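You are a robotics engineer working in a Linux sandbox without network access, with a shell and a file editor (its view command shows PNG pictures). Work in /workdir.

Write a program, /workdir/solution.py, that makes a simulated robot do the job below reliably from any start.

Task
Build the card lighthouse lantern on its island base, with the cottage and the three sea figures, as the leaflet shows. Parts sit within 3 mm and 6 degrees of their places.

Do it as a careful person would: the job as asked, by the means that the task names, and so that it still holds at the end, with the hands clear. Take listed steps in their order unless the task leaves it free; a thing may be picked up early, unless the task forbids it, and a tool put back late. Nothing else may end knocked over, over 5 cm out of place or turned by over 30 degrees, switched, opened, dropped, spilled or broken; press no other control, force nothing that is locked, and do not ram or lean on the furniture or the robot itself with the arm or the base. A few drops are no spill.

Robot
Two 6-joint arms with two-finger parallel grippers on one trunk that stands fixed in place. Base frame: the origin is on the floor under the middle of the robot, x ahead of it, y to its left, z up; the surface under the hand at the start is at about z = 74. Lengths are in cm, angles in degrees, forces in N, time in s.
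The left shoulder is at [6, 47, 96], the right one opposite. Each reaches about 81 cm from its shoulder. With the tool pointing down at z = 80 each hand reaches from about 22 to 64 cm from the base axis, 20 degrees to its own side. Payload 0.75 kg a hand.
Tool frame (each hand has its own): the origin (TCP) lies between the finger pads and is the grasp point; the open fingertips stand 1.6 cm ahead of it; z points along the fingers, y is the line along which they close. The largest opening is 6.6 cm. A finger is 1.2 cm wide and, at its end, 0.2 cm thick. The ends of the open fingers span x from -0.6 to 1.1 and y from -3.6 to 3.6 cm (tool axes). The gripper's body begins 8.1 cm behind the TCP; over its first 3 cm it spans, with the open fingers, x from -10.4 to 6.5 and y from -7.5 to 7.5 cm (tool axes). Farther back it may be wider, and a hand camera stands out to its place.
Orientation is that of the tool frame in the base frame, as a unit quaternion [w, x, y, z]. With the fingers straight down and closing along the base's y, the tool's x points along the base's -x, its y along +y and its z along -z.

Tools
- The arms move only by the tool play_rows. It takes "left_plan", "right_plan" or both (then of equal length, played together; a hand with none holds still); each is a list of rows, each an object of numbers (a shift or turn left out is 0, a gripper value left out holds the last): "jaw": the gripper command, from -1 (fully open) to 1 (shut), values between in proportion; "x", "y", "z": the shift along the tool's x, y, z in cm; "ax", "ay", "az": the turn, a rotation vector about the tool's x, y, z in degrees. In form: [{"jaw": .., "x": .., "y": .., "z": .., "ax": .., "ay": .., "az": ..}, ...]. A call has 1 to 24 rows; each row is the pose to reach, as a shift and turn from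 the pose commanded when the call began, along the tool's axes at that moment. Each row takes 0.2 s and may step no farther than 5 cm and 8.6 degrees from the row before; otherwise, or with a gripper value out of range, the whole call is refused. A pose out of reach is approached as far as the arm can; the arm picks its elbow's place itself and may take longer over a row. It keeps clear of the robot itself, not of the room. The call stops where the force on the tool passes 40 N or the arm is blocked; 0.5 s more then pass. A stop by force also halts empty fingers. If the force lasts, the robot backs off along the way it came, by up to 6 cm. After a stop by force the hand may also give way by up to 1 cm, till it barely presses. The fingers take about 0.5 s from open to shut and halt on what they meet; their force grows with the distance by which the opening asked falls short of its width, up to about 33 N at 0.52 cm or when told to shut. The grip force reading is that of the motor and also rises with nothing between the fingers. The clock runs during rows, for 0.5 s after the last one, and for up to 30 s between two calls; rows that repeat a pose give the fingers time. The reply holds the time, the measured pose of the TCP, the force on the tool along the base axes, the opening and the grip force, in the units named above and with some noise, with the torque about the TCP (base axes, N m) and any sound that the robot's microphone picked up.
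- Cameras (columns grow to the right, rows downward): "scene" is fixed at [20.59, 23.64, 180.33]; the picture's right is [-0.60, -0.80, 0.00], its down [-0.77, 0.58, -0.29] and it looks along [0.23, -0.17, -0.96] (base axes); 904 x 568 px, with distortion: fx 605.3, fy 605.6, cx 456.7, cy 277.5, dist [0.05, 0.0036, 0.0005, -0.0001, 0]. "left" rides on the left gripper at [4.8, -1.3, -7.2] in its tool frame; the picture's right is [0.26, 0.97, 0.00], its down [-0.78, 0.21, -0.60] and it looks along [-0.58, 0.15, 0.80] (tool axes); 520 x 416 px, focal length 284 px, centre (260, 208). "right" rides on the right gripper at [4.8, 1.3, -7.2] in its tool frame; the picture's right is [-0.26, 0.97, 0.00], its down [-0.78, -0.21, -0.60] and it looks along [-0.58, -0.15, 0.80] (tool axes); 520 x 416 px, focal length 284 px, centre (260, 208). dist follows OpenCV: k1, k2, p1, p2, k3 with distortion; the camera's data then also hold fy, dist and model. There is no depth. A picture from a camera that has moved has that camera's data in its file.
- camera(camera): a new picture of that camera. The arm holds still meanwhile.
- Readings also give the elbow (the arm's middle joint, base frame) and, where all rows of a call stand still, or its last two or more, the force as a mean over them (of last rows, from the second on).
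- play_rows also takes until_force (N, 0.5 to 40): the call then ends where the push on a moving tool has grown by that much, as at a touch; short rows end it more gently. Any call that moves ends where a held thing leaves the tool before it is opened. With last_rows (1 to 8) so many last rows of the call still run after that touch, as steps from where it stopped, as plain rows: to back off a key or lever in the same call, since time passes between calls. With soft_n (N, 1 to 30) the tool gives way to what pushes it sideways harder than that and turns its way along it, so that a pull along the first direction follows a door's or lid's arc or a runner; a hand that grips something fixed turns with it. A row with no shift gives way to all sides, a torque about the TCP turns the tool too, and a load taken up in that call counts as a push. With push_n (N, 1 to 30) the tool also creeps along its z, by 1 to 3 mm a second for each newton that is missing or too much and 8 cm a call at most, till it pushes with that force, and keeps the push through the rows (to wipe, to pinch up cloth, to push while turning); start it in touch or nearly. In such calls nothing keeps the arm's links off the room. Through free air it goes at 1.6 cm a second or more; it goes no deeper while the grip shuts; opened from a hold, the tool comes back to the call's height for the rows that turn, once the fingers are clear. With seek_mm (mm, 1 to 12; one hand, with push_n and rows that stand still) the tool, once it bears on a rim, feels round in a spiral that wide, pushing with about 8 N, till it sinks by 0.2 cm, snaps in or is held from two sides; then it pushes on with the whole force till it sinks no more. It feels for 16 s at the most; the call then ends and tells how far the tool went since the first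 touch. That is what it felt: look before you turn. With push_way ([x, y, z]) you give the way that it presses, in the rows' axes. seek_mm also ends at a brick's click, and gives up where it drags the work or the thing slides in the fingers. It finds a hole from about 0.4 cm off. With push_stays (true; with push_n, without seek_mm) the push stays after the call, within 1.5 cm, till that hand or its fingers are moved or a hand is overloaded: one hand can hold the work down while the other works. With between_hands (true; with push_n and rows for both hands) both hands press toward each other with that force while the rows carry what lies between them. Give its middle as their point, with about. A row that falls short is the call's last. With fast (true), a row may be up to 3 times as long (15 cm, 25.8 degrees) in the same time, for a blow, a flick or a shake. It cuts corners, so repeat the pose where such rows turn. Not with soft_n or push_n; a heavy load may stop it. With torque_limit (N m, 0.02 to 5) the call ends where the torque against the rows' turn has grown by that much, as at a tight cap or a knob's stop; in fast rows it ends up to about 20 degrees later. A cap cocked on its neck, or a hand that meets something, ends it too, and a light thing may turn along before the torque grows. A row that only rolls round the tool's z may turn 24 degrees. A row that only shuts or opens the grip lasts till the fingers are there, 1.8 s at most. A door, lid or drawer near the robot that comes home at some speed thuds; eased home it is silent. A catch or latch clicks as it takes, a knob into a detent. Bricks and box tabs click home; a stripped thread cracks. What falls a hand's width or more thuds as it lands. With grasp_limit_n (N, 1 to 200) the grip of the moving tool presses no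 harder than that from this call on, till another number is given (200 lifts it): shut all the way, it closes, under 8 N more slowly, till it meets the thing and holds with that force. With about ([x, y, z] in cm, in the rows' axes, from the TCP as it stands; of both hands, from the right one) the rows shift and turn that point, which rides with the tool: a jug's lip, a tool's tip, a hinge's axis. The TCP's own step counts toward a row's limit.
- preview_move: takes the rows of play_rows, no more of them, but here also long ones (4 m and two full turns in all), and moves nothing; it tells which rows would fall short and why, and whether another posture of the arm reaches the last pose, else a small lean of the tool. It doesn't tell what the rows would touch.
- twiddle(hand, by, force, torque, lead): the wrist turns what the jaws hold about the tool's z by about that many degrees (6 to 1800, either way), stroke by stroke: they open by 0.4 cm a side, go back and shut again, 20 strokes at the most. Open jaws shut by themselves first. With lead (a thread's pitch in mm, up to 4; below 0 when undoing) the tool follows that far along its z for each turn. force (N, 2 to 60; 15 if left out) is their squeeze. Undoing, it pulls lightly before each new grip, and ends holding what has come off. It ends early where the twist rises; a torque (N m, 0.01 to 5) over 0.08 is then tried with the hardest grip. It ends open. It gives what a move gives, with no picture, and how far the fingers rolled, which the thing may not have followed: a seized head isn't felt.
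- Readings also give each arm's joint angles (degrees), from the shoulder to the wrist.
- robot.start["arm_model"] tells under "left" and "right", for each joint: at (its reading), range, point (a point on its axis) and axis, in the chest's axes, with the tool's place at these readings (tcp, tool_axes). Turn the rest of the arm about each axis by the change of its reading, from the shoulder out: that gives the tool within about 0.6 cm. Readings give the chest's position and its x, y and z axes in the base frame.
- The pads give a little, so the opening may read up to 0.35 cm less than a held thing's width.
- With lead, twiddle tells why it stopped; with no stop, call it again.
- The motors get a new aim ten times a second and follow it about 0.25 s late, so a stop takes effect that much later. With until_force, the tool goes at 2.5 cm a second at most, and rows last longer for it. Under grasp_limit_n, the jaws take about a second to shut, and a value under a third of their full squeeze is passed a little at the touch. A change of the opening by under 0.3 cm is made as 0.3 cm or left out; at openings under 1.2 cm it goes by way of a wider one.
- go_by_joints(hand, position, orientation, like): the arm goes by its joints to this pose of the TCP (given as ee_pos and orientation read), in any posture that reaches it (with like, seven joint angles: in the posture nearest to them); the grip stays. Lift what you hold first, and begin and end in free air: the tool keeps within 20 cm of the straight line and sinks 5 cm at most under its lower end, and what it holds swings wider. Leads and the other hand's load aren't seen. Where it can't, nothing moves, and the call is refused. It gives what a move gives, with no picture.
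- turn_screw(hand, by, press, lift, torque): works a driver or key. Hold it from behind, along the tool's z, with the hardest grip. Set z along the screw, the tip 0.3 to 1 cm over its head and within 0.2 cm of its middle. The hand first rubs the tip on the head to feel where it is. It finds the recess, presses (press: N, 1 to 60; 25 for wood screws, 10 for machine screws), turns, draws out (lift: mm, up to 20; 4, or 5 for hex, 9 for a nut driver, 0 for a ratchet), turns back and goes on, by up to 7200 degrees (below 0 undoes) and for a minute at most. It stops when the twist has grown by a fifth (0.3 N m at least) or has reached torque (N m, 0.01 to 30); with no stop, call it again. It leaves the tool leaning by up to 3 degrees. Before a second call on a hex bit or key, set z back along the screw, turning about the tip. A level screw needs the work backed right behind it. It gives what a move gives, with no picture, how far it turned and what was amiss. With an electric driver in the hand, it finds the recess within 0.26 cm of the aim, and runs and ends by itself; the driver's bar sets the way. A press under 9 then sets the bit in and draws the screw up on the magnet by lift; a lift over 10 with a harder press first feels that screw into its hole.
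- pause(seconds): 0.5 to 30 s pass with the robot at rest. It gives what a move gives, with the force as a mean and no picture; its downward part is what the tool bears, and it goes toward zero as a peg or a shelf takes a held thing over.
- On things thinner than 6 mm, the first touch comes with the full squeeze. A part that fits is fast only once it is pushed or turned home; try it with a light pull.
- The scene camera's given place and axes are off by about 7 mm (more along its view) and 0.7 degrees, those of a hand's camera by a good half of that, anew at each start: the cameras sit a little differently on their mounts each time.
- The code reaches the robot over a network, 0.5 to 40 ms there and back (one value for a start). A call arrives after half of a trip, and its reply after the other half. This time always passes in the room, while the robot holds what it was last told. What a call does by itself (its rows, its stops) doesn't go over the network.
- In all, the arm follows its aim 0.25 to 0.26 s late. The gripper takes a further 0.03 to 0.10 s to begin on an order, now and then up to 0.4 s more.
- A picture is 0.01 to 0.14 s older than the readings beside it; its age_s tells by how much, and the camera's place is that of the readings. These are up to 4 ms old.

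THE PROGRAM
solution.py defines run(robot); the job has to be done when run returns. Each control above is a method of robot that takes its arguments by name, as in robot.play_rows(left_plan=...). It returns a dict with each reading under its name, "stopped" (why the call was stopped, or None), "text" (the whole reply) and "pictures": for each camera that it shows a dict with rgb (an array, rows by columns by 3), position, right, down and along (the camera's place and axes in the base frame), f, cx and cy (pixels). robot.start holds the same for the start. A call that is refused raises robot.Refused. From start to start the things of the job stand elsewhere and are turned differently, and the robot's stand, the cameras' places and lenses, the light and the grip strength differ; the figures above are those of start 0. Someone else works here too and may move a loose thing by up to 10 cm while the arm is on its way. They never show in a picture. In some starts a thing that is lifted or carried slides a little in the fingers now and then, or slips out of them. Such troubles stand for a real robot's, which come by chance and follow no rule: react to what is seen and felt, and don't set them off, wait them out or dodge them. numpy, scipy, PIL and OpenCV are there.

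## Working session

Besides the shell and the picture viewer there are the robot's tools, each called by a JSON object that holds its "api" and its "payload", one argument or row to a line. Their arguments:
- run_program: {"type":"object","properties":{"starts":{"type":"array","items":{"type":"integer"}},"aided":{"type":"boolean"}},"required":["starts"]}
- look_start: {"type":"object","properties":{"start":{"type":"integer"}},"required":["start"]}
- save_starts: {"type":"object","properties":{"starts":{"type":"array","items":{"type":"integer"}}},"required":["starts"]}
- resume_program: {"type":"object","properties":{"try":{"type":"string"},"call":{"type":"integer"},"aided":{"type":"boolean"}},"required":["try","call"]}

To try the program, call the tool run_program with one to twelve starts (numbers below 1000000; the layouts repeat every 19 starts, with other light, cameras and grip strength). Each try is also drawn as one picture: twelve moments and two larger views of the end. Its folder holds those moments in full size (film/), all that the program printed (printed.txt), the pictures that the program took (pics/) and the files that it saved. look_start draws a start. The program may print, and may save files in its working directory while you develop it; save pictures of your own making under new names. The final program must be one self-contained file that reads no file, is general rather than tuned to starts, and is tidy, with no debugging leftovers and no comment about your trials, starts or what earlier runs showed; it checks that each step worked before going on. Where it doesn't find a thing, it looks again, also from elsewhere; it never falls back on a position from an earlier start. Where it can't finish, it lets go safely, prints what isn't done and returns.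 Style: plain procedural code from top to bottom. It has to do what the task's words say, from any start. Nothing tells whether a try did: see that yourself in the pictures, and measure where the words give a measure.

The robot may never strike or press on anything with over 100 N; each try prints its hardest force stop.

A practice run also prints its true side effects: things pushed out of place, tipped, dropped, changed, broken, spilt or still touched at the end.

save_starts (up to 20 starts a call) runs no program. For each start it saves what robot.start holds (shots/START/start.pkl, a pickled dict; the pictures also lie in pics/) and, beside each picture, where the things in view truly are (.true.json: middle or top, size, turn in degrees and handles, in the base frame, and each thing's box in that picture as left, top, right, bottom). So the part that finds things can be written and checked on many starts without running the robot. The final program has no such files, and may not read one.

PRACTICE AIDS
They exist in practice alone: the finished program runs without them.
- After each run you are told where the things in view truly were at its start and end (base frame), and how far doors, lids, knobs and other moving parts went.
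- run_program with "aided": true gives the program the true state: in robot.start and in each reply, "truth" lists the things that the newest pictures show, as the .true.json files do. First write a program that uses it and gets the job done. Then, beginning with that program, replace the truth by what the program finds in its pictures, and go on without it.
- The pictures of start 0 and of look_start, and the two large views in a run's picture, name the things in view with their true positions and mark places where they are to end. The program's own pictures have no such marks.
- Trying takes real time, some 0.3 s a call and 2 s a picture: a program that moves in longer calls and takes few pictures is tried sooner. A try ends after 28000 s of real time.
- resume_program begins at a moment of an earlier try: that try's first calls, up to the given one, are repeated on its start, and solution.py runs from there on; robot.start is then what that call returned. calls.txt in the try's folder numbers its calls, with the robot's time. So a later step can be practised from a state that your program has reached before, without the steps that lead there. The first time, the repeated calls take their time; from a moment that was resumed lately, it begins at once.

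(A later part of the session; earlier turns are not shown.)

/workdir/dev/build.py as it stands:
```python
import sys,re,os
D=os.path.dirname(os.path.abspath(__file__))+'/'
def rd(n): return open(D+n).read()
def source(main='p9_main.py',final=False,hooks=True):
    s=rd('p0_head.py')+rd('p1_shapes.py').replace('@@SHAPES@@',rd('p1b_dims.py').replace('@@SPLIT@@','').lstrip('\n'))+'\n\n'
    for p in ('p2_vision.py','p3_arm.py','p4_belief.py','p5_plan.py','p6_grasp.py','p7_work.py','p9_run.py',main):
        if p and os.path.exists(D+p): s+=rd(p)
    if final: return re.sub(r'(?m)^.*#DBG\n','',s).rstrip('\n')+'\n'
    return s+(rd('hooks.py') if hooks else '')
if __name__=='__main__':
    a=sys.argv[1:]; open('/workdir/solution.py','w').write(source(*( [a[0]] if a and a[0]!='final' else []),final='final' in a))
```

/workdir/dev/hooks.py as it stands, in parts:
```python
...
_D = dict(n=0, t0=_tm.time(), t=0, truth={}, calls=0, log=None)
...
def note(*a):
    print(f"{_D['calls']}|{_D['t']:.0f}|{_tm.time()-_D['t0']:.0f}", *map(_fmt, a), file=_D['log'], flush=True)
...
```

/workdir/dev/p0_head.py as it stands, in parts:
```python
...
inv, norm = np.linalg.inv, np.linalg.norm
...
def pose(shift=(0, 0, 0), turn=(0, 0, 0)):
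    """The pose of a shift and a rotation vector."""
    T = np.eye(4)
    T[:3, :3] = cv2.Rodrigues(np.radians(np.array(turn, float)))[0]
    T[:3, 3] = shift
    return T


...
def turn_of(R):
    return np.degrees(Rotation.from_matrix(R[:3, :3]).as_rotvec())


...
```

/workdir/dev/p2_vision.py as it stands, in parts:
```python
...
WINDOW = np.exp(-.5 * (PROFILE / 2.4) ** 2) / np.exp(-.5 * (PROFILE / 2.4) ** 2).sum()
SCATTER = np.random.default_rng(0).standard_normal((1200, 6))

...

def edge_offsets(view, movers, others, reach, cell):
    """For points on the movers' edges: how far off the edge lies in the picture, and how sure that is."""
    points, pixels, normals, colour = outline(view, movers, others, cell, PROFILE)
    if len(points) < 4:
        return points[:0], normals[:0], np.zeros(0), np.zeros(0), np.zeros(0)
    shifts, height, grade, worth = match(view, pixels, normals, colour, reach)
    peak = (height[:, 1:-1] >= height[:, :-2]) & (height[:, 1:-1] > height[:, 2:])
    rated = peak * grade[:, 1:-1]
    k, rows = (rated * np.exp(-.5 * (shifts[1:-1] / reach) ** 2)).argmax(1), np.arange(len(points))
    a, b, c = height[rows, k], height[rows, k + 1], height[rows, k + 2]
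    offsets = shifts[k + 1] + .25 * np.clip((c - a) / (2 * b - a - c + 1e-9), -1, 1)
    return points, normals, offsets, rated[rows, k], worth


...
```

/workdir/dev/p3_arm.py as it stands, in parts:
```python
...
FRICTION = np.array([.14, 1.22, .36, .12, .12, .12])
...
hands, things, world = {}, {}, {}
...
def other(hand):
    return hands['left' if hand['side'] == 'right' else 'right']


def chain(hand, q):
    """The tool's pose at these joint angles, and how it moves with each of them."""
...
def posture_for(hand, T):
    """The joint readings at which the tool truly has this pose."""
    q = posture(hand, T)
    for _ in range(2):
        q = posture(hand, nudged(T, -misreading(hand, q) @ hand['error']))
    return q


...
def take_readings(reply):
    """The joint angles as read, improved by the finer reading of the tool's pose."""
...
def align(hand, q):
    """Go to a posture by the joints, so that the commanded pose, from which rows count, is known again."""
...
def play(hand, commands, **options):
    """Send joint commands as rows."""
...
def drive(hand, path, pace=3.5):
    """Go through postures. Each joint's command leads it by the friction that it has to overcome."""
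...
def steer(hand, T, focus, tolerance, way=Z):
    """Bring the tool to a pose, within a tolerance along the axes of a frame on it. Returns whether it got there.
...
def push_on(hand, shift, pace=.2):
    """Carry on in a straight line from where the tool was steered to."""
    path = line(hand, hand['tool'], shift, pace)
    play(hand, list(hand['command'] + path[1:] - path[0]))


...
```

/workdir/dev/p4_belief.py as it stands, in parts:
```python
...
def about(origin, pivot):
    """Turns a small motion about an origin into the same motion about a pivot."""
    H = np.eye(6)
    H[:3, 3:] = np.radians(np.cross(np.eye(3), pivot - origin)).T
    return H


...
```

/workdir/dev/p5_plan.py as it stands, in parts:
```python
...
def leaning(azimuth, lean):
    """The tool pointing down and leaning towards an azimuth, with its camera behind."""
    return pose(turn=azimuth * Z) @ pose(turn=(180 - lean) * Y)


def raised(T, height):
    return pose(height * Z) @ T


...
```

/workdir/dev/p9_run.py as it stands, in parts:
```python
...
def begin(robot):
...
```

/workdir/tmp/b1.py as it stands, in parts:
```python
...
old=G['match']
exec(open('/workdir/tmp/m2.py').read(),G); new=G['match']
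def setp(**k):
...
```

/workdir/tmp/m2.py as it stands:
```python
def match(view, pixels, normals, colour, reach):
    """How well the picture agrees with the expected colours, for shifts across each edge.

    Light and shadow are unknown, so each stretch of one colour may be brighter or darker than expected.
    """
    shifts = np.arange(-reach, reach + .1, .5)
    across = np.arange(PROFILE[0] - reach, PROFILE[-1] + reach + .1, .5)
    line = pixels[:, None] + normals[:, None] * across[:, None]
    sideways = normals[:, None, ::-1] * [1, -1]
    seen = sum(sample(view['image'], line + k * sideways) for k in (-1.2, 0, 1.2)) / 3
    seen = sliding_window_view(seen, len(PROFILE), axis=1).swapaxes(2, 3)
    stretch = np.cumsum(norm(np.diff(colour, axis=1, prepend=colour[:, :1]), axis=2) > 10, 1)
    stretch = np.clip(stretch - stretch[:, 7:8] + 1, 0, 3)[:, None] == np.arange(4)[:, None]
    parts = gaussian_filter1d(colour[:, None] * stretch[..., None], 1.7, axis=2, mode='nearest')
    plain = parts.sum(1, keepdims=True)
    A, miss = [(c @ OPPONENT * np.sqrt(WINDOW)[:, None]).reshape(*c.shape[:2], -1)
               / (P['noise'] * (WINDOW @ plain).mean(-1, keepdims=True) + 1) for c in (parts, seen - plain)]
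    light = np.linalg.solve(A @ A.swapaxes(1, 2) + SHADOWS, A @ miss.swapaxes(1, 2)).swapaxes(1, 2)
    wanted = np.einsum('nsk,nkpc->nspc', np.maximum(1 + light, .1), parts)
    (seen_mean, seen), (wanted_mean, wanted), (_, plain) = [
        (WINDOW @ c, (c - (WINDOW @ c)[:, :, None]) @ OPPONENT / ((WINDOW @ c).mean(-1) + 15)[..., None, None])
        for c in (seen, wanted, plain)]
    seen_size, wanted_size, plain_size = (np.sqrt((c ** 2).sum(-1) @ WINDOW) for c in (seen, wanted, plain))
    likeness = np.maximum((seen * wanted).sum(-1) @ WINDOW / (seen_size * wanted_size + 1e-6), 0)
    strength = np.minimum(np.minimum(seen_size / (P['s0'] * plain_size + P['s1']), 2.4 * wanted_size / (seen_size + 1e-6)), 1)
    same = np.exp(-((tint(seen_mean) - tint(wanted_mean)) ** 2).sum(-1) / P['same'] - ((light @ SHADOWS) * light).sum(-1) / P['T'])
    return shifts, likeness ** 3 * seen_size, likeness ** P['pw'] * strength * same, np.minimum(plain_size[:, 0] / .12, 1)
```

```bash
cd /workdir; export OMP_NUM_THREADS=1 OPENBLAS_NUM_THREADS=1; python - <<'EOF'
s=open('dev/p2_vision.py').read()
a=s.index('def match('); b=s.index('def edge_offsets(')
m=open('tmp/m2.py').read().replace("P['noise']",".05").replace("P['s0']",".45").replace("P['s1']",".015").replace("P['same']",".06").replace("P['T']","10").replace("P['pw']","4")
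s=s[:a]+m+'\n\n'+s[b:]
s=s.replace("SCATTER =","SHADOWS = inv(.35 ** 2 + .25 ** 2 * np.eye(4))\nSCATTER =")
open('dev/p2_vision.py','w').write(s)
EOF
cat > dev/m_rep.py <<'EOF'
def run(robot):
    begin(robot)
    for side, spot, az, lean in (('right', (54, -7, 90), 75, 20), ('left', (52, 8, 95), -30, 15)):
        hand = hands[side]
        drive(other(hand), [other(hand)['rest']])
        T = pose(spot) @ leaning(az, lean); focus = pose(5 * Z) @ pose(turn=turn_of(inv(T)))
        foot = lambda: (hand['tool'] @ focus)[:3, 3]
        drive(hand, [posture_for(hand, raised(T, 4))])
        note('POSE', hand['q'])
        for k in range(5):
            steer(hand, T, focus, 9)
            a = foot(); q = hand['q'].copy(); out = []
            for j in range(3):
                push_on(hand, -.4 * Z); out.append(foot() - a)
            note('A', *out)
        for k in range(5):
            steer(hand, T, focus, 9)
            a = foot(); q = hand['q'].copy(); c = hand['command'].copy()
            mid = q + hand['sag']; mid[1] = c[1]
            play(hand, [mid]); out = [foot() - a]; a = foot(); q = hand['q'].copy()
            J = (about(hand['tool'][:3, 3], a) @ chain(hand, q)[1])[:3]
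            d = np.eye(6)[1] * .4 / -J[2, 1]
            for j in range(3):
                play(hand, [hand['command'] + d / 2, hand['command'] + d]); out.append(foot() - a)
            note('B', *out, 'lat', [np.round((o - J[:, 1] * o[2] / J[2, 1])[:2], 2).tolist() for o in out[1:]])
        steer(hand, T, focus, 9)
        mid = hand['q'] + hand['sag']; play(hand, [mid]); a = foot(); q0 = hand['q'].copy()
        J = (about(hand['tool'][:3, 3], a) @ chain(hand, q0)[1])[:3, :3]
        note('J', J)
        for joint, amp, rows in ((0, .6, 1), (2, 1.2, 1), (2, -1.2, 1), (2, 1.2, 4)):
            e = np.eye(6)[joint]; out = []
            for off in (0, 0, 0, .1, .2, .2, -.1, 0):
                back, goal = mid + e * (amp + np.sign(amp) * FRICTION + off), mid + e * (off - np.sign(amp) * FRICTION)
                start = mid + e * (amp + off - np.sign(amp) * FRICTION)
                play(hand, [back] * 3 + list(np.linspace(start, goal, rows + 1)[1:]) + [goal] * 2 + [mid + e * off])
                out.append(np.linalg.solve(J, foot() - a) - off * e[:3])
            note('C', joint, amp, rows, *np.array(out).T)
EOF
python dev/build.py m_rep.py
```

```text
(no output)
```

{"api": "run_program", "payload": {
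  "starts": [14,3],
  "aided": true
}}

```text
start 14: the program ran to its end; ended at 269 s after 164 calls; force stops 0; side effects: none; picture: runs/014_start14/film.png
truly, at the start (base frame, cm): widest tower drum middle [60.1, 16.2, 76.5], turned 164.0 degrees; wide tower drum middle [54.5, 39.8, 75.6], turned 10.0 degrees; medium tower drum middle [41.5, 37.1, 75.6], turned 4.0 degrees; narrow tower drum middle [40.5, 6.6, 76.5], turned 151.0 degrees; narrowest tower drum middle [71.8, 30.3, 75.6], turned 115.0 degrees; tower gallery middle [31.6, 37.3, 75.0], turned -112.0 degrees; battery tea light middle [53.0, 15.9, 76.4], turned -40.0 degrees; lantern glazing middle [52.8, 24.7, 76.9], turned 101.0 degrees; lantern dome middle [43.2, 19.7, 76.8], turned -100.0 degrees; cottage gable middle [60.5, -21.0, 78.5], turned -90.0 degrees; cottage gable middle [60.5, -30.5, 78.5], turned -90.0 degrees; cottage wall middle [53.0, -20.4, 76.9], turned -90.0 degrees; cottage wall middle [53.0, -30.4, 76.9], turned -90.0 degrees; cottage roof middle [35.9, -10.5, 77.4], turned -120.0 degrees; whale figure middle [45.0, -21.1, 77.2], turned -90.0 degrees; seahorse figure middle [45.0, -30.5, 78.1], turned -90.0 degrees
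truly, at the end (base frame, cm): widest tower drum middle [60.1, 16.2, 76.5], turned 164.0 degrees; wide tower drum middle [54.5, 39.8, 75.6], turned 10.0 degrees; medium tower drum middle [41.5, 37.1, 75.6], turned 4.0 degrees; narrow tower drum middle [40.5, 6.6, 76.5], turned 151.0 degrees; narrowest tower drum middle [71.8, 30.3, 75.6], turned 115.0 degrees; tower gallery middle [31.6, 37.3, 75.0], turned -112.0 degrees; battery tea light middle [53.0, 15.9, 76.4], turned -40.0 degrees; lantern glazing middle [52.8, 24.7, 76.9], turned 101.0 degrees; lantern dome middle [43.2, 19.7, 76.8], turned -100.0 degrees; cottage gable middle [60.5, -21.0, 78.5], turned -90.0 degrees; cottage gable middle [60.5, -30.5, 78.5], turned -90.0 degrees; cottage wall middle [53.0, -20.4, 76.9], turned -90.0 degrees; cottage wall middle [53.0, -30.4, 76.9], turned -90.0 degrees; cottage roof middle [35.9, -10.5, 77.4], turned -120.0 degrees; whale figure middle [45.0, -21.1, 77.2], turned -90.0 degrees; seahorse figure middle [45.0, -30.5, 78.1], turned -90.0 degrees

start 3: the program ran to its end; ended at 273 s after 164 calls; force stops 0; side effects: none; picture: runs/014_start3/film.png
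truly, at the start (base frame, cm): widest tower drum middle [59.5, 15.3, 76.5], turned -71.0 degrees; wide tower drum middle [38.8, 6.5, 76.5], turned -9.0 degrees; medium tower drum middle [57.8, 27.8, 76.5], turned 10.0 degrees; narrow tower drum middle [70.4, 35.3, 75.6], turned 1.0 degrees; narrowest tower drum middle [43.9, 18.9, 76.5], turned -151.0 degrees; tower gallery middle [35.1, 27.4, 75.9], turned 89.0 degrees; battery tea light middle [30.4, -12.3, 75.9], turned 15.0 degrees; lantern glazing middle [73.8, 25.6, 76.0], turned -162.0 degrees; lantern dome middle [44.7, 32.4, 76.3], turned 151.0 degrees; cottage gable middle [60.5, -21.0, 78.5], turned -90.0 degrees; cottage gable middle [60.5, -30.5, 78.5], turned -90.0 degrees; cottage wall middle [53.0, -20.4, 76.9], turned -90.0 degrees; cottage wall middle [53.0, -30.4, 76.9], turned -90.0 degrees; cottage roof middle [37.5, -4.0, 77.4], turned -90.0 degrees; whale figure middle [45.0, -21.1, 77.2], turned -90.0 degrees; seahorse figure middle [45.0, -30.5, 78.1], turned -90.0 degrees
truly, at the end (base frame, cm): widest tower drum middle [59.5, 15.3, 76.5], turned -71.0 degrees; wide tower drum middle [38.8, 6.5, 76.5], turned -9.0 degrees; medium tower drum middle [57.8, 27.8, 76.5], turned 10.0 degrees; narrow tower drum middle [70.4, 35.3, 75.6], turned 1.0 degrees; narrowest tower drum middle [43.9, 18.9, 76.5], turned -151.0 degrees; tower gallery middle [35.1, 27.4, 75.9], turned 89.0 degrees; battery tea light middle [30.4, -12.3, 75.9], turned 15.0 degrees; lantern glazing middle [73.8, 25.6, 76.0], turned -162.0 degrees; lantern dome middle [44.7, 32.4, 76.3], turned 151.0 degrees; cottage gable middle [60.5, -21.0, 78.5], turned -90.0 degrees; cottage gable middle [60.5, -30.5, 78.5],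 turned -90.0 degrees; cottage wall middle [53.0, -20.4, 76.9], turned -90.0 degrees; cottage wall middle [53.0, -30.4, 76.9], turned -90.0 degrees; cottage roof middle [37.5, -4.0, 77.4], turned -90.0 degrees; whale figure middle [45.0, -21.1, 77.2], turned -90.0 degrees; seahorse figure middle [45.0, -30.5, 78.1], turned -90.0 degrees
```

```bash
cd /workdir; ls -l --time-style=full-iso runs/014*/log.txt; cat runs/014_start14/log.txt | grep -v -E "steer|mount"| cut -c1-220; grep -E " A | B | C " runs/014_start3/log.txt | cut -c1-200
```

```text
-rw-r--r-- 1 agent agent 5254 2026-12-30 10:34:48.702936828 +0000 runs/014_start14/log.txt
-rw-r--r-- 1 agent agent 5245 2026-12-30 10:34:48.262936812 +0000 runs/014_start3/log.txt
4|7|3 POSE [35.90 51.03 34.29 12.31 79.38 -39.38]
8|13|6 A [-0.02 -0.07 -0.52] [0.08 -0.09 -0.71] [0.10 -0.09 -0.81]
12|18|9 A [0.09 0.01 -0.13] [0.17 0.05 -0.27] [0.14 0.02 -0.75]
16|24|12 A [0.05 -0.02 -0.38] [-0.01 -0.11 -0.79] [0.00 -0.13 -1.07]
20|30|15 A [0.02 -0.01 -0.42] [-0.03 -0.10 -0.84] [0.04 -0.08 -1.10]
24|36|18 A [0.06 -0.00 -0.27] [0.11 -0.04 -0.60] [0.14 -0.03 -0.77]
29|42|21 B [-0.03 0.02 0.03] [-0.04 0.04 0.20] [0.06 0.08 0.06] [0.04 0.05 0.13] lat [[-0.06, 0.02], [0.05, 0.07], [0.03, 0.04]]
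34|48|24 B [-0.02 -0.02 0.03] [0.09 0.06 0.07] [0.09 0.06 0.06] [0.09 0.10 0.08] lat [[0.08, 0.06], [0.08, 0.06], [0.08, 0.09]]
39|54|27 B [0.11 0.06 0.42] [0.05 0.03 -0.16] [-0.01 -0.01 -0.20] [-0.08 -0.01 -0.68] lat [[0.07, 0.04], [0.02, 0.01], [0.01, 0.05]]
44|60|29 B [-0.02 -0.08 -0.43] [0.03 0.03 0.06] [0.08 0.08 0.17] [0.10 0.03 0.15] lat [[0.02, 0.03], [0.06, 0.07], [0.08, 0.02]]
49|66|32 B [0.03 -0.01 -0.01] [0.01 -0.01 0.04] [0.04 -0.00 -0.26] [0.00 0.00 -0.30] lat [[0.0, -0.01], [0.08, 0.02], [0.05, 0.03]]
51|69|33 J [-0.73 -0.15 -0.35 0.85 -0.11 -0.26 0.00 -1.11 -0.64]
59|84|40 C 0 0.60 1 [0.00 0.06 0.02 0.16 0.03 0.08 0.15 0.05] [-0.03 -0.07 -0.08 0.01 -0.21 -0.51 -0.42 -0.40] [0.15 0.23 0.22 -0.02 0.14 0.16 -0.01 -0.05]
67|100|46 C 2 1.20 1 [0.02 -0.01 0.04 -0.05 -0.00 -0.00 -0.00 -0.02] [0.12 -0.01 -0.21 -0.02 -0.08 -0.08 0.04 0.10] [-0.11 0.07 0.07 0.14 -0.10 0.10 0.12 -0.05]
75|115|53 C 2 -1.20 1 [0.02 0.04 0.01 0.02 0.08 0.06 0.02 0.03] [-0.51 -0.72 -0.54 -0.30 -0.36 -0.18 -0.13 -0.34] [0.26 0.02 0.09 0.17 0.32 0.22 0.34 0.55]
83|135|62 C 2 1.20 4 [0.00 -0.01 -0.00 0.09 0.09 0.05 0.12 0.06] [-0.15 -0.15 -0.19 -0.51 -0.17 -0.39 -0.27 -0.49] [0.13 -0.06 0.09 0.06 -0.10 -0.06 0.03 -0.22]
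85|141|65 POSE [-41.26 46.85 31.31 3.01 87.38 -10.81]
89|147|67 A [0.07 -0.13 -0.10] [0.02 -0.10 -0.67] [0.01 -0.09 -1.09]
93|153|70 A [-0.13 0.08 -0.83] [-0.10 0.06 -1.10] [-0.12 0.04 -1.61]
97|158|73 A [-0.01 -0.00 -0.39] [0.00 -0.06 -0.68] [0.05 -0.10 -0.96]
101|164|76 A [-0.01 -0.01 -0.44] [-0.05 -0.09 -0.77] [-0.02 -0.11 -1.18]
105|170|78 A [0.02 -0.08 -0.16] [-0.09 -0.01 -0.91] [-0.09 -0.04 -1.15]
110|176|81 B [-0.01 -0.08 0.05] [0.01 -0.02 -0.01] [-0.12 0.06 -0.07] [-0.06 -0.00 -0.02] lat [[0.01, -0.02], [-0.11, 0.06], [-0.06, -0.0]]
115|181|84 B [-0.03 -0.02 0.05] [0.10 -0.06 0.12] [-0.01 -0.01 0.15] [0.01 -0.04 -0.31] lat [[0.09, -0.05], [-0.02, -0.0], [0.03, -0.06]]
120|187|87 B [-0.04 0.01 0.05] [-0.01 0.01 0.02] [-0.04 0.02 0.19] [0.05 -0.03 0.12] lat [[-0.01, 0.02], [-0.05, 0.03], [0.04, -0.03]]
125|193|90 B [-0.10 0.04 0.06] [0.15 -0.13 0.00] [0.11 -0.08 0.15] [0.17 -0.06 0.08] lat [[0.15, -0.13], [0.1, -0.07], [0.17, -0.06]]
130|199|93 B [-0.07 0.05 0.04] [0.08 -0.08 0.05] [-0.05 -0.02 -0.09] [0.05 -0.10 -0.00] lat [[0.08, -0.07], [-0.04, -0.02], [0.05, -0.1]]
132|202|95 J [0.69 -0.08 -0.31 0.82 0.07 0.27 0.00 -1.07 -0.63]
140|217|101 C 0 0.60 1 [-0.01 0.01 -0.05 -0.09 -0.03 -0.09 -0.07 -0.01] [-0.59 -0.52 -0.19 -0.57 -0.05 -0.37 -0.52 -0.60] [0.15 0.02 -0.04 0.35 -0.16 0.41 0.47 0.31]
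148|233|108 C 2 1.20 1 [0.00 -0.02 0.05 0.08 0.10 0.05 0.01 0.05] [-0.06 0.16 -0.25 -0.37 -0.21 -0.07 -0.32 -0.05] [0.00 -0.04 0.11 0.19 -0.24 0.00 0.31 -0.34]
156|249|116 C 2 -1.20 1 [0.08 0.13 0.09 0.07 0.06 0.06 0.09 0.07] [-0.41 -0.70 -0.52 -0.29 -0.66 -0.67 -0.20 -0.33] [0.06 -0.15 0.25 -0.03 0.34 0.41 0.47 0.21]
164|269|126 C 2 1.20 4 [0.05 0.06 0.04 0.06 0.05 0.07 0.01 0.06] [-0.32 -0.26 -0.47 -0.35 -0.30 -0.43 -0.41 -0.34] [-0.10 0.11 -0.13 0.10 -0.26 -0.09 -0.41 0.13]
164|269|126 END
8|13|7 A [0.07 -0.06 -0.45] [0.04 -0.15 -0.91] [0.20 -0.07 -0.89]
12|19|9 A [0.07 0.01 -0.24] [0.14 0.04 -0.45] [0.20 0.07 -0.61]
16|25|12 A [0.08 -0.13 -0.37] [0.13 -0.10 -0.52] [0.19 -0.06 -0.66]
20|31|15 A [-0.08 -0.11 -0.58] [-0.05 -0.10 -0.88] [-0.04 -0.11 -1.15]
24|37|18 A [0.01 -0.05 -0.28] [0.06 -0.11 -0.74] [0.03 -0.13 -1.10]
29|43|20 B [-0.01 -0.01 0.01] [0.11 0.04 0.05] [0.06 0.04 -0.11] [-0.02 -0.04 -0.12] lat [[0.1, 0.04], [0.07, 0.05], [-0.01, -0.03]]
34|49|23 B [0.01 -0.04 0.00] [0.05 0.03 -0.05] [0.06 0.06 -0.04] [-0.02 -0.01 -0.08] lat [[0.06, 0.03], [0.07, 0.06], [-0.01, -0.0]]
39|54|26 B [0.01 -0.01 0.02] [0.02 0.02 0.06] [0.05 0.03 -0.09] [-0.11 -0.07 -0.21] lat [[0.01, 0.02], [0.07, 0.04], [-0.08, -0.05]]
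44|61|29 B [-0.05 -0.04 0.04] [0.02 0.10 0.00] [-0.02 0.06 0.14] [0.06 0.13 0.14] lat [[0.02, 0.1], [-0.04, 0.05], [0.04, 0.12]]
49|67|32 B [-0.04 0.07 0.21] [0.02 0.10 -0.02] [-0.01 0.10 0.14] [0.10 0.18 0.11] lat [[0.03, 0.1], [-0.03, 0.09], [0.09, 0.17]]
59|86|40 C 0 0.60 1 [-0.06 0.01 0.15 0.12 0.03 -0.04 -0.02 -0.05] [-0.22 -0.24 -0.03 0.25 0.02 -0.20 0.15 0.04] [0.02 -0.13 -0.30 -0.27 0.16 -0.18 -0.29 -0.05]
67|101|47 C 2 1.20 1 [0.00 -0.00 0.04 0.02 0.11 0.02 0.04 0.02] [0.27 0.24 0.35 0.17 0.18 0.17 0.18 0.08] [-0.29 -0.24 -0.24 -0.38 0.28 -0.29 -0.26 0.11]
75|117|54 C 2 -1.20 1 [0.04 0.05 0.03 0.08 0.08 0.05 -0.03 -0.02] [-0.04 0.12 0.22 0.02 -0.11 0.10 0.13 -0.12] [0.20 -0.05 0.37 0.31 0.09 0.36 0.08 0.15]
83|137|63 C 2 1.20 4 [-0.02 -0.04 0.02 -0.01 0.01 -0.00 0.03 0.03] [0.27 0.24 0.30 0.15 0.14 -0.02 0.27 -0.05] [-0.12 -0.05 -0.34 -0.21 -0.15 -0.11 -0.14 -0.47]
89|149|67 A [0.03 -0.07 -0.05] [0.00 -0.07 -0.50] [0.00 -0.07 -0.94]
93|155|70 A [-0.07 0.01 -0.46] [-0.10 0.02 -1.03] [-0.01 -0.09 -1.09]
97|161|72 A [-0.09 -0.12 -0.45] [-0.07 -0.16 -0.80] [-0.07 -0.17 -1.03]
101|167|75 A [0.02 -0.03 -0.23] [-0.00 -0.06 -0.70] [-0.05 -0.08 -1.13]
105|172|78 A [0.05 -0.05 -0.20] [0.01 -0.00 -0.77] [0.01 -0.06 -1.01]
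110|178|80 B [-0.02 -0.07 -0.14] [-0.04 0.02 -0.02] [-0.04 0.03 0.13] [0.07 -0.04 0.13] lat [[-0.04, 0.02], [-0.05, 0.04], [0.06, -0.03]]
115|184|83 B [0.06 -0.11 0.03] [-0.10 0.08 -0.02] [0.00 -0.01 -0.19] [-0.13 0.08 -0.15] lat [[-0.1, 0.08], [0.01, -0.02], [-0.12, 0.08]]
120|190|86 B [0.01 -0.11 -0.04] [-0.01 0.02 -0.18] [-0.09 0.09 -0.25] [-0.06 0.07 -0.23] lat [[0.01, 0.01], [-0.07, 0.07], [-0.04, 0.05]]
125|196|89 B [-0.00 -0.03 -0.20] [0.02 -0.02 -0.15] [0.05 -0.06 -0.20] [-0.06 0.06 -0.24] lat [[0.03, -0.03], [0.07, -0.07], [-0.05, 0.04]]
130|202|93 B [-0.02 -0.01 0.01] [0.01 -0.05 -0.29] [-0.03 -0.01 -0.35] [-0.04 -0.01 -0.59] lat [[0.03, -0.07], [-0.0, -0.03], [0.01, -0.05]]
140|221|101 C 0 0.60 1 [0.11 0.02 0.06 0.02 0.05 0.06 -0.08 0.07] [-0.19 0.01 0.37 0.20 -0.01 0.02 -0.01 0.25] [0.28 0.04 0.11 0.42 0.49 0.39 0.37 0.21]
148|237|109 C 2 1.20 1 [0.09 0.08 0.08 0.10 0.10 0.11 0.10 0.09] [-0.13 0.22 0.04 0.02 0.15 0.27 -0.29 -0.13] [0.53 0.18 0.03 0.63 0.30 0.28 0.40 0.34]
156|253|117 C 2 -1.20 1 [0.08 0.09 0.09 0.05 0.12 0.11 0.14 0.04] [-0.32 0.10 -0.32 -0.06 -0.39 -0.37 -0.57 -0.42] [0.11 0.47 0.61 0.73 0.61 0.58 0.35 0.62]
164|273|126 C 2 1.20 4 [0.04 0.14 0.08 0.15 0.12 0.13 0.05 0.12] [-0.10 -0.20 -0.14 -0.01 -0.29 -0.05 -0.27 -0.40] [0.03 0.16 -0.08 -0.04 0.36 -0.04 0.45 -0.14]
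```

```bash
cd /workdir; ls runs/014_start14 runs/014_start14/pics | head -30; sed -n 24,32p runs/014_start14/calls.txt | cut -c1-600; cat > dev/m_rep.py <<'EOF'
def run(robot):
    begin(robot)
    hand = hands['right']
    drive(other(hand), [other(hand)['rest']])
    T = pose((54, -7, 90)) @ leaning(75, 20); focus = pose(5 * Z) @ pose(turn=turn_of(inv(T)))
    drive(hand, [posture_for(hand, raised(T, 4))])
    steer(hand, T, focus, 9)
    q0 = hand['q'].copy(); p0 = np.array(_D['last']['right_ee_pos']); r0 = np.array(_D['last']['right_joint angles'])
    def tell(tag):
        r = _D['last']; note(tag, hand['command'] - q0, np.delete(r['right_joint angles'] - r0, 2), hand['q'] - q0, r['right_ee_pos'] - p0)
    tell('start')
    for k in range(5): play(hand, [hand['command']]); tell('still')
    mid = hand['q'] + hand['sag']; mid[1] = hand['command'][1]
    for k in range(4): play(hand, [mid]); tell('mid')
    for k in range(8): play(hand, [hand['command'] + .3 * np.eye(6)[1]]); tell('sh')
    for k in range(8): play(hand, [hand['command'] + .3 * np.eye(6)[2]]); tell('el')
    for k in range(6): play(hand, [hand['command'] + .2 * np.eye(6)[4]]); tell('wr')
    for k in range(6): play(hand, [hand['command'] + .1 * np.eye(6)[0]]); tell('wa')
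    for k in range(3): take_readings(robot.pause(seconds=1)); tell('pause')
EOF
python dev/build.py m_rep.py
```

```text
runs/014_start14:
calls.txt
end.pk
film
film.png
log.txt
pics
printed.txt
solution.py

runs/014_start14/pics:
000_left.json
000_left.png
000_right.json
000_right.png
000_scene.json
000_scene.png
24 36.3 s play_rows
25 38.8 s play_rows
26 39.5 s play_rows
27 40.5 s play_rows
28 41.4 s play_rows
29 42.3 s play_rows
30 44.6 s play_rows
31 45.4 s play_rows
32 46.3 s play_rows
```

{"api": "run_program", "payload": {
  "starts": [14],
  "aided": true
}}

```text
start 14: the program ran to its end; ended at 42 s after 45 calls; force stops 0; side effects: none; picture: runs/015_start14/film.png
truly, at the start (base frame, cm): widest tower drum middle [60.1, 16.2, 76.5], turned 164.0 degrees; wide tower drum middle [54.5, 39.8, 75.6], turned 10.0 degrees; medium tower drum middle [41.5, 37.1, 75.6], turned 4.0 degrees; narrow tower drum middle [40.5, 6.6, 76.5], turned 151.0 degrees; narrowest tower drum middle [71.8, 30.3, 75.6], turned 115.0 degrees; tower gallery middle [31.6, 37.3, 75.0], turned -112.0 degrees; battery tea light middle [53.0, 15.9, 76.4], turned -40.0 degrees; lantern glazing middle [52.8, 24.7, 76.9], turned 101.0 degrees; lantern dome middle [43.2, 19.7, 76.8], turned -100.0 degrees; cottage gable middle [60.5, -21.0, 78.5], turned -90.0 degrees; cottage gable middle [60.5, -30.5, 78.5], turned -90.0 degrees; cottage wall middle [53.0, -20.4, 76.9], turned -90.0 degrees; cottage wall middle [53.0, -30.4, 76.9], turned -90.0 degrees; cottage roof middle [35.9, -10.5, 77.4], turned -120.0 degrees; whale figure middle [45.0, -21.1, 77.2], turned -90.0 degrees; seahorse figure middle [45.0, -30.5, 78.1], turned -90.0 degrees
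truly, at the end (base frame, cm): widest tower drum middle [60.1, 16.2, 76.5], turned 164.0 degrees; wide tower drum middle [54.5, 39.8, 75.6], turned 10.0 degrees; medium tower drum middle [41.5, 37.1, 75.6], turned 4.0 degrees; narrow tower drum middle [40.5, 6.6, 76.5], turned 151.0 degrees; narrowest tower drum middle [71.8, 30.3, 75.6], turned 115.0 degrees; tower gallery middle [31.6, 37.3, 75.0], turned -112.0 degrees; battery tea light middle [53.0, 15.9, 76.4], turned -40.0 degrees; lantern glazing middle [52.8, 24.7, 76.9], turned 101.0 degrees; lantern dome middle [43.2, 19.7, 76.8], turned -100.0 degrees; cottage gable middle [60.5, -21.0, 78.5], turned -90.0 degrees; cottage gable middle [60.5, -30.5, 78.5], turned -90.0 degrees; cottage wall middle [53.0, -20.4, 76.9], turned -90.0 degrees; cottage wall middle [53.0, -30.4, 76.9], turned -90.0 degrees; cottage roof middle [35.9, -10.5, 77.4], turned -120.0 degrees; whale figure middle [45.0, -21.1, 77.2], turned -90.0 degrees; seahorse figure middle [45.0, -30.5, 78.1], turned -90.0 degrees
```

```bash
cd /workdir; cut -d' ' -f2- runs/015_start14/log.txt
```

```text
mount left 0.86 [-0.25 0.35 0.75 0.02 0.14 0.03]
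mount right 0.97 [-0.05 0.27 -0.06 0.13 0.02 -0.19]
   steer [-0.04 0.17 -0.00] [0.18 -0.13 0.30 -0.06 -0.46 -0.09]
start [0.04 -2.95 0.21 -0.18 -0.58 -0.21] [0.00 0.00 0.00 0.00 0.00 0.00] [0.00 0.00 0.00 0.00 0.00 0.00] [0.00 0.00 0.00]
still [0.04 -2.95 0.21 -0.18 -0.58 -0.21] [0.00 0.00 0.00 0.00 0.00 0.00] [-0.00 -0.01 -0.00 0.00 0.00 0.00] [0.00 0.00 0.01]
still [0.04 -2.95 0.21 -0.18 -0.58 -0.21] [0.00 -0.10 0.10 0.00 0.00 0.00] [-0.01 -0.07 0.09 -0.00 -0.03 -0.00] [0.00 -0.01 0.02]
still [0.04 -2.95 0.21 -0.18 -0.58 -0.21] [0.00 -0.10 0.10 0.00 0.00 0.00] [-0.02 -0.08 0.09 0.02 -0.03 -0.01] [0.00 -0.02 0.03]
still [0.04 -2.95 0.21 -0.18 -0.58 -0.21] [-0.10 -0.10 0.10 0.00 0.00 0.00] [-0.03 -0.09 0.09 0.04 -0.03 -0.01] [0.00 -0.02 0.04]
still [0.04 -2.95 0.21 -0.18 -0.58 -0.21] [-0.10 -0.10 0.10 0.00 0.00 0.00] [-0.04 -0.10 0.10 0.04 -0.02 -0.01] [0.00 -0.03 0.05]
mid [0.09 -2.95 -0.14 0.00 -0.34 -0.07] [-0.10 -0.20 0.10 0.00 0.10 0.00] [-0.04 -0.18 0.11 0.01 0.10 -0.01] [-0.02 -0.06 0.12]
mid [0.09 -2.95 -0.14 0.00 -0.34 -0.07] [-0.10 -0.20 0.10 0.00 0.10 0.00] [-0.05 -0.22 0.09 0.01 0.09 -0.03] [-0.01 -0.06 0.17]
mid [0.09 -2.95 -0.14 0.00 -0.34 -0.07] [-0.10 -0.20 0.10 0.00 0.10 0.00] [-0.04 -0.22 0.06 0.01 0.07 -0.02] [0.01 -0.04 0.20]
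mid [0.09 -2.95 -0.14 0.00 -0.34 -0.07] [-0.10 -0.30 0.00 0.00 0.10 0.00] [-0.04 -0.25 0.02 0.01 0.10 -0.02] [0.01 -0.03 0.25]
sh [0.09 -2.65 -0.14 0.00 -0.34 -0.07] [-0.10 -0.20 0.50 0.00 -0.40 0.00] [-0.03 -0.20 0.51 0.02 -0.40 -0.01] [0.00 -0.04 -0.06]
sh [0.09 -2.35 -0.14 0.00 -0.34 -0.07] [-0.10 -0.20 1.30 0.00 -1.00 -0.10] [-0.03 -0.22 1.28 0.03 -1.03 -0.13] [-0.04 -0.09 -0.45]
sh [0.09 -2.05 -0.14 0.00 -0.34 -0.07] [-0.10 -0.30 1.00 0.00 -0.60 -0.30] [-0.03 -0.26 1.01 0.02 -0.60 -0.34] [-0.08 -0.10 -0.29]
sh [0.09 -1.75 -0.14 0.00 -0.34 -0.07] [-0.10 -0.30 0.90 0.00 -0.60 -0.30] [-0.03 -0.31 0.91 0.03 -0.58 -0.31] [-0.06 -0.08 -0.17]
sh [0.09 -1.45 -0.14 0.00 -0.34 -0.07] [-0.10 -0.30 0.70 0.00 -0.40 -0.30] [-0.03 -0.32 0.63 0.02 -0.46 -0.34] [0.00 -0.04 0.00]
sh [0.09 -1.15 -0.14 0.00 -0.34 -0.07] [-0.10 -0.30 0.30 0.00 -0.10 -0.30] [-0.03 -0.32 0.27 0.03 -0.12 -0.32] [0.00 -0.03 0.19]
sh [0.09 -0.85 -0.14 0.00 -0.34 -0.07] [-0.10 -0.30 0.30 0.00 -0.20 -0.30] [-0.03 -0.25 0.27 0.03 -0.25 -0.32] [0.04 0.00 0.13]
sh [0.09 -0.55 -0.14 0.00 -0.34 -0.07] [-0.10 -0.20 0.90 0.00 -0.80 -0.30] [-0.03 -0.22 0.89 0.04 -0.80 -0.29] [0.00 -0.04 -0.23]
el [0.09 -0.55 0.16 0.00 -0.34 -0.07] [-0.10 -0.10 1.00 0.00 -0.60 -0.30] [-0.01 -0.12 0.99 0.06 -0.61 -0.31] [-0.11 -0.08 -0.42]
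el [0.09 -0.55 0.46 0.00 -0.34 -0.07] [0.00 0.20 0.60 -0.20 -0.10 0.00] [0.03 0.25 0.61 -0.19 -0.12 -0.04] [-0.15 -0.14 -0.65]
el [0.09 -0.55 0.76 0.00 -0.34 -0.07] [0.00 0.30 1.30 -0.20 -0.60 0.00] [0.04 0.29 1.27 -0.15 -0.62 -0.02] [-0.22 -0.18 -1.05]
el [0.09 -0.55 1.06 0.00 -0.34 -0.07] [0.00 0.30 1.40 -0.10 -0.50 0.00] [0.05 0.31 1.38 -0.08 -0.52 -0.03] [-0.30 -0.20 -1.14]
el [0.09 -0.55 1.36 0.00 -0.34 -0.07] [0.00 0.30 2.00 -0.10 -0.60 0.00] [0.05 0.37 2.02 -0.08 -0.61 -0.02] [-0.48 -0.32 -1.59]
el [0.09 -0.55 1.66 0.00 -0.34 -0.07] [0.00 0.40 2.10 -0.10 -0.70 0.00] [0.06 0.38 2.10 -0.08 -0.69 -0.02] [-0.49 -0.32 -1.63]
el [0.09 -0.55 1.96 0.00 -0.34 -0.07] [0.00 0.40 2.70 -0.10 -0.90 0.00] [0.05 0.37 2.71 -0.07 -0.89 -0.00] [-0.62 -0.43 -1.98]
el [0.09 -0.55 2.26 0.00 -0.34 -0.07] [0.00 0.40 2.80 -0.10 -0.80 0.00] [0.05 0.40 2.77 -0.04 -0.83 -0.00] [-0.65 -0.44 -2.05]
wr [0.09 -0.55 2.26 0.00 -0.14 -0.07] [0.00 0.40 2.90 -0.10 -0.40 0.00] [0.04 0.39 2.87 -0.03 -0.42 -0.02] [-0.80 -0.54 -2.13]
wr [0.09 -0.55 2.26 0.00 0.06 -0.07] [0.00 0.40 3.20 -0.10 -0.40 0.00] [0.06 0.47 3.21 -0.05 -0.44 0.01] [-0.92 -0.61 -2.42]
wr [0.09 -0.55 2.26 0.00 0.26 -0.07] [0.00 0.40 3.60 -0.10 -0.50 0.00] [0.07 0.39 3.62 -0.06 -0.48 -0.04] [-1.04 -0.69 -2.57]
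wr [0.09 -0.55 2.26 0.00 0.46 -0.07] [0.00 0.40 3.40 -0.10 -0.30 -0.10] [0.07 0.41 3.44 -0.05 -0.27 -0.10] [-1.05 -0.69 -2.50]
wr [0.09 -0.55 2.26 0.00 0.66 -0.07] [0.00 0.40 3.30 -0.10 0.30 0.00] [0.06 0.40 3.30 -0.08 0.32 -0.03] [-1.16 -0.77 -2.45]
wr [0.09 -0.55 2.26 0.00 0.86 -0.07] [0.00 0.40 3.30 -0.10 0.40 0.00] [0.07 0.40 3.26 -0.07 0.37 -0.02] [-1.16 -0.76 -2.43]
wa [0.19 -0.55 2.26 0.00 0.86 -0.07] [0.00 0.40 3.20 -0.10 0.40 0.00] [0.07 0.42 3.19 -0.07 0.38 -0.02] [-1.15 -0.75 -2.41]
wa [0.29 -0.55 2.26 0.00 0.86 -0.07] [0.20 0.40 3.20 -0.10 0.40 0.00] [0.22 0.42 3.18 -0.09 0.36 -0.02] [-1.24 -0.62 -2.40]
wa [0.39 -0.55 2.26 0.00 0.86 -0.07] [0.20 0.40 3.20 -0.10 0.40 0.00] [0.27 0.43 3.19 -0.07 0.37 -0.01] [-1.28 -0.58 -2.41]
wa [0.49 -0.55 2.26 0.00 0.86 -0.07] [0.40 0.40 3.20 -0.20 0.40 0.00] [0.44 0.44 3.17 -0.15 0.36 -0.00] [-1.37 -0.46 -2.42]
wa [0.59 -0.55 2.26 0.00 0.86 -0.07] [0.50 0.50 3.10 -0.20 0.40 0.00] [0.53 0.46 3.11 -0.16 0.44 -0.00] [-1.45 -0.40 -2.41]
wa [0.69 -0.55 2.26 0.00 0.86 -0.07] [0.60 0.50 3.50 -0.20 0.30 0.00] [0.63 0.51 3.52 -0.16 0.30 0.01] [-1.61 -0.39 -2.69]
pause [0.69 -0.55 2.26 0.00 0.86 -0.07] [0.60 0.50 3.60 -0.20 0.30 0.00] [0.65 0.50 3.60 -0.20 0.30 -0.02] [-1.64 -0.40 -2.73]
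pause [0.69 -0.55 2.26 0.00 0.86 -0.07] [0.60 0.50 3.70 -0.20 0.30 0.00] [0.66 0.47 3.67 -0.19 0.27 -0.01] [-1.66 -0.39 -2.74]
pause [0.69 -0.55 2.26 0.00 0.86 -0.07] [0.60 0.40 3.70 -0.20 0.20 0.00] [0.68 0.45 3.74 -0.19 0.21 -0.01] [-1.68 -0.39 -2.76]
END
```

```bash
cd /workdir; cat > dev/m_rep.py <<'EOF'
def run(robot):
    begin(robot)
    hand = hands['right']
    drive(other(hand), [other(hand)['rest']])
    for spot in ((54, -7, 90), (48, -12, 90)):
        T = pose(spot) @ leaning(75, 20); focus = pose(5 * Z) @ pose(turn=turn_of(inv(T)))
        drive(hand, [posture_for(hand, raised(T, 4))])
        steer(hand, T, focus, 9)
        q0 = hand['q'].copy(); note('POSE', q0)
        def tell(tag):
            r = _D['last']; J = chain(hand, hand['q'])[1]
            tau = np.degrees(J[:3].T @ r['right_ft_force']) / 100 + J[3:].T @ r['right_torque']
            note(tag, (hand['command'] - q0)[[0, 1, 2, 4]], (hand['q'] - q0)[[0, 1, 2, 4]], (hand['command'] - hand['q'])[[0, 1, 2, 4]], tau[[0, 1, 2, 4]])
        mid = hand['q'] + hand['sag']
        for k in range(3): play(hand, [mid] * 3); tell('mid')
        e = np.eye(6)
        for k in range(8): play(hand, [mid + .3 * e[1] * (k % 2 == 0)]); tell('sh1')
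        for k in range(8): play(hand, [mid + .3 * e[1] * (k % 2 == 0)] * 4); tell('sh4')
        for k in range(6): play(hand, [mid + .02 * e[1] * (k + 1)] * 3); tell('tiny')
        for k in range(6): play(hand, [mid + 3 * e[5] * (k % 2 == 0)] * 3); tell('roll')
        for k in range(6): align(hand, mid + .3 * e[1] * (k % 2 == 0) - hand['sag']); tell('joints')
EOF
python dev/build.py m_rep.py
```

```text
(no output)
```

{"api": "run_program", "payload": {
  "starts": [14],
  "aided": true
}}

```text
start 14: the program ran to its end; ended at 89 s after 81 calls; force stops 0; side effects: none; picture: runs/016_start14/film.png
truly, at the start (base frame, cm): widest tower drum middle [60.1, 16.2, 76.5], turned 164.0 degrees; wide tower drum middle [54.5, 39.8, 75.6], turned 10.0 degrees; medium tower drum middle [41.5, 37.1, 75.6], turned 4.0 degrees; narrow tower drum middle [40.5, 6.6, 76.5], turned 151.0 degrees; narrowest tower drum middle [71.8, 30.3, 75.6], turned 115.0 degrees; tower gallery middle [31.6, 37.3, 75.0], turned -112.0 degrees; battery tea light middle [53.0, 15.9, 76.4], turned -40.0 degrees; lantern glazing middle [52.8, 24.7, 76.9], turned 101.0 degrees; lantern dome middle [43.2, 19.7, 76.8], turned -100.0 degrees; cottage gable middle [60.5, -21.0, 78.5], turned -90.0 degrees; cottage gable middle [60.5, -30.5, 78.5], turned -90.0 degrees; cottage wall middle [53.0, -20.4, 76.9], turned -90.0 degrees; cottage wall middle [53.0, -30.4, 76.9], turned -90.0 degrees; cottage roof middle [35.9, -10.5, 77.4], turned -120.0 degrees; whale figure middle [45.0, -21.1, 77.2], turned -90.0 degrees; seahorse figure middle [45.0, -30.5, 78.1], turned -90.0 degrees
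truly, at the end (base frame, cm): widest tower drum middle [60.1, 16.2, 76.5], turned 164.0 degrees; wide tower drum middle [54.5, 39.8, 75.6], turned 10.0 degrees; medium tower drum middle [41.5, 37.1, 75.6], turned 4.0 degrees; narrow tower drum middle [40.5, 6.6, 76.5], turned 151.0 degrees; narrowest tower drum middle [71.8, 30.3, 75.6], turned 115.0 degrees; tower gallery middle [31.6, 37.3, 75.0], turned -112.0 degrees; battery tea light middle [53.0, 15.9, 76.4], turned -40.0 degrees; lantern glazing middle [52.8, 24.7, 76.9], turned 101.0 degrees; lantern dome middle [43.2, 19.7, 76.8], turned -100.0 degrees; cottage gable middle [60.5, -21.0, 78.5], turned -90.0 degrees; cottage gable middle [60.5, -30.5, 78.5], turned -90.0 degrees; cottage wall middle [53.0, -20.4, 76.9], turned -90.0 degrees; cottage wall middle [53.0, -30.4, 76.9], turned -90.0 degrees; cottage roof middle [35.9, -10.5, 77.4], turned -120.0 degrees; whale figure middle [45.0, -21.1, 77.2], turned -90.0 degrees; seahorse figure middle [45.0, -30.5, 78.1], turned -90.0 degrees
```

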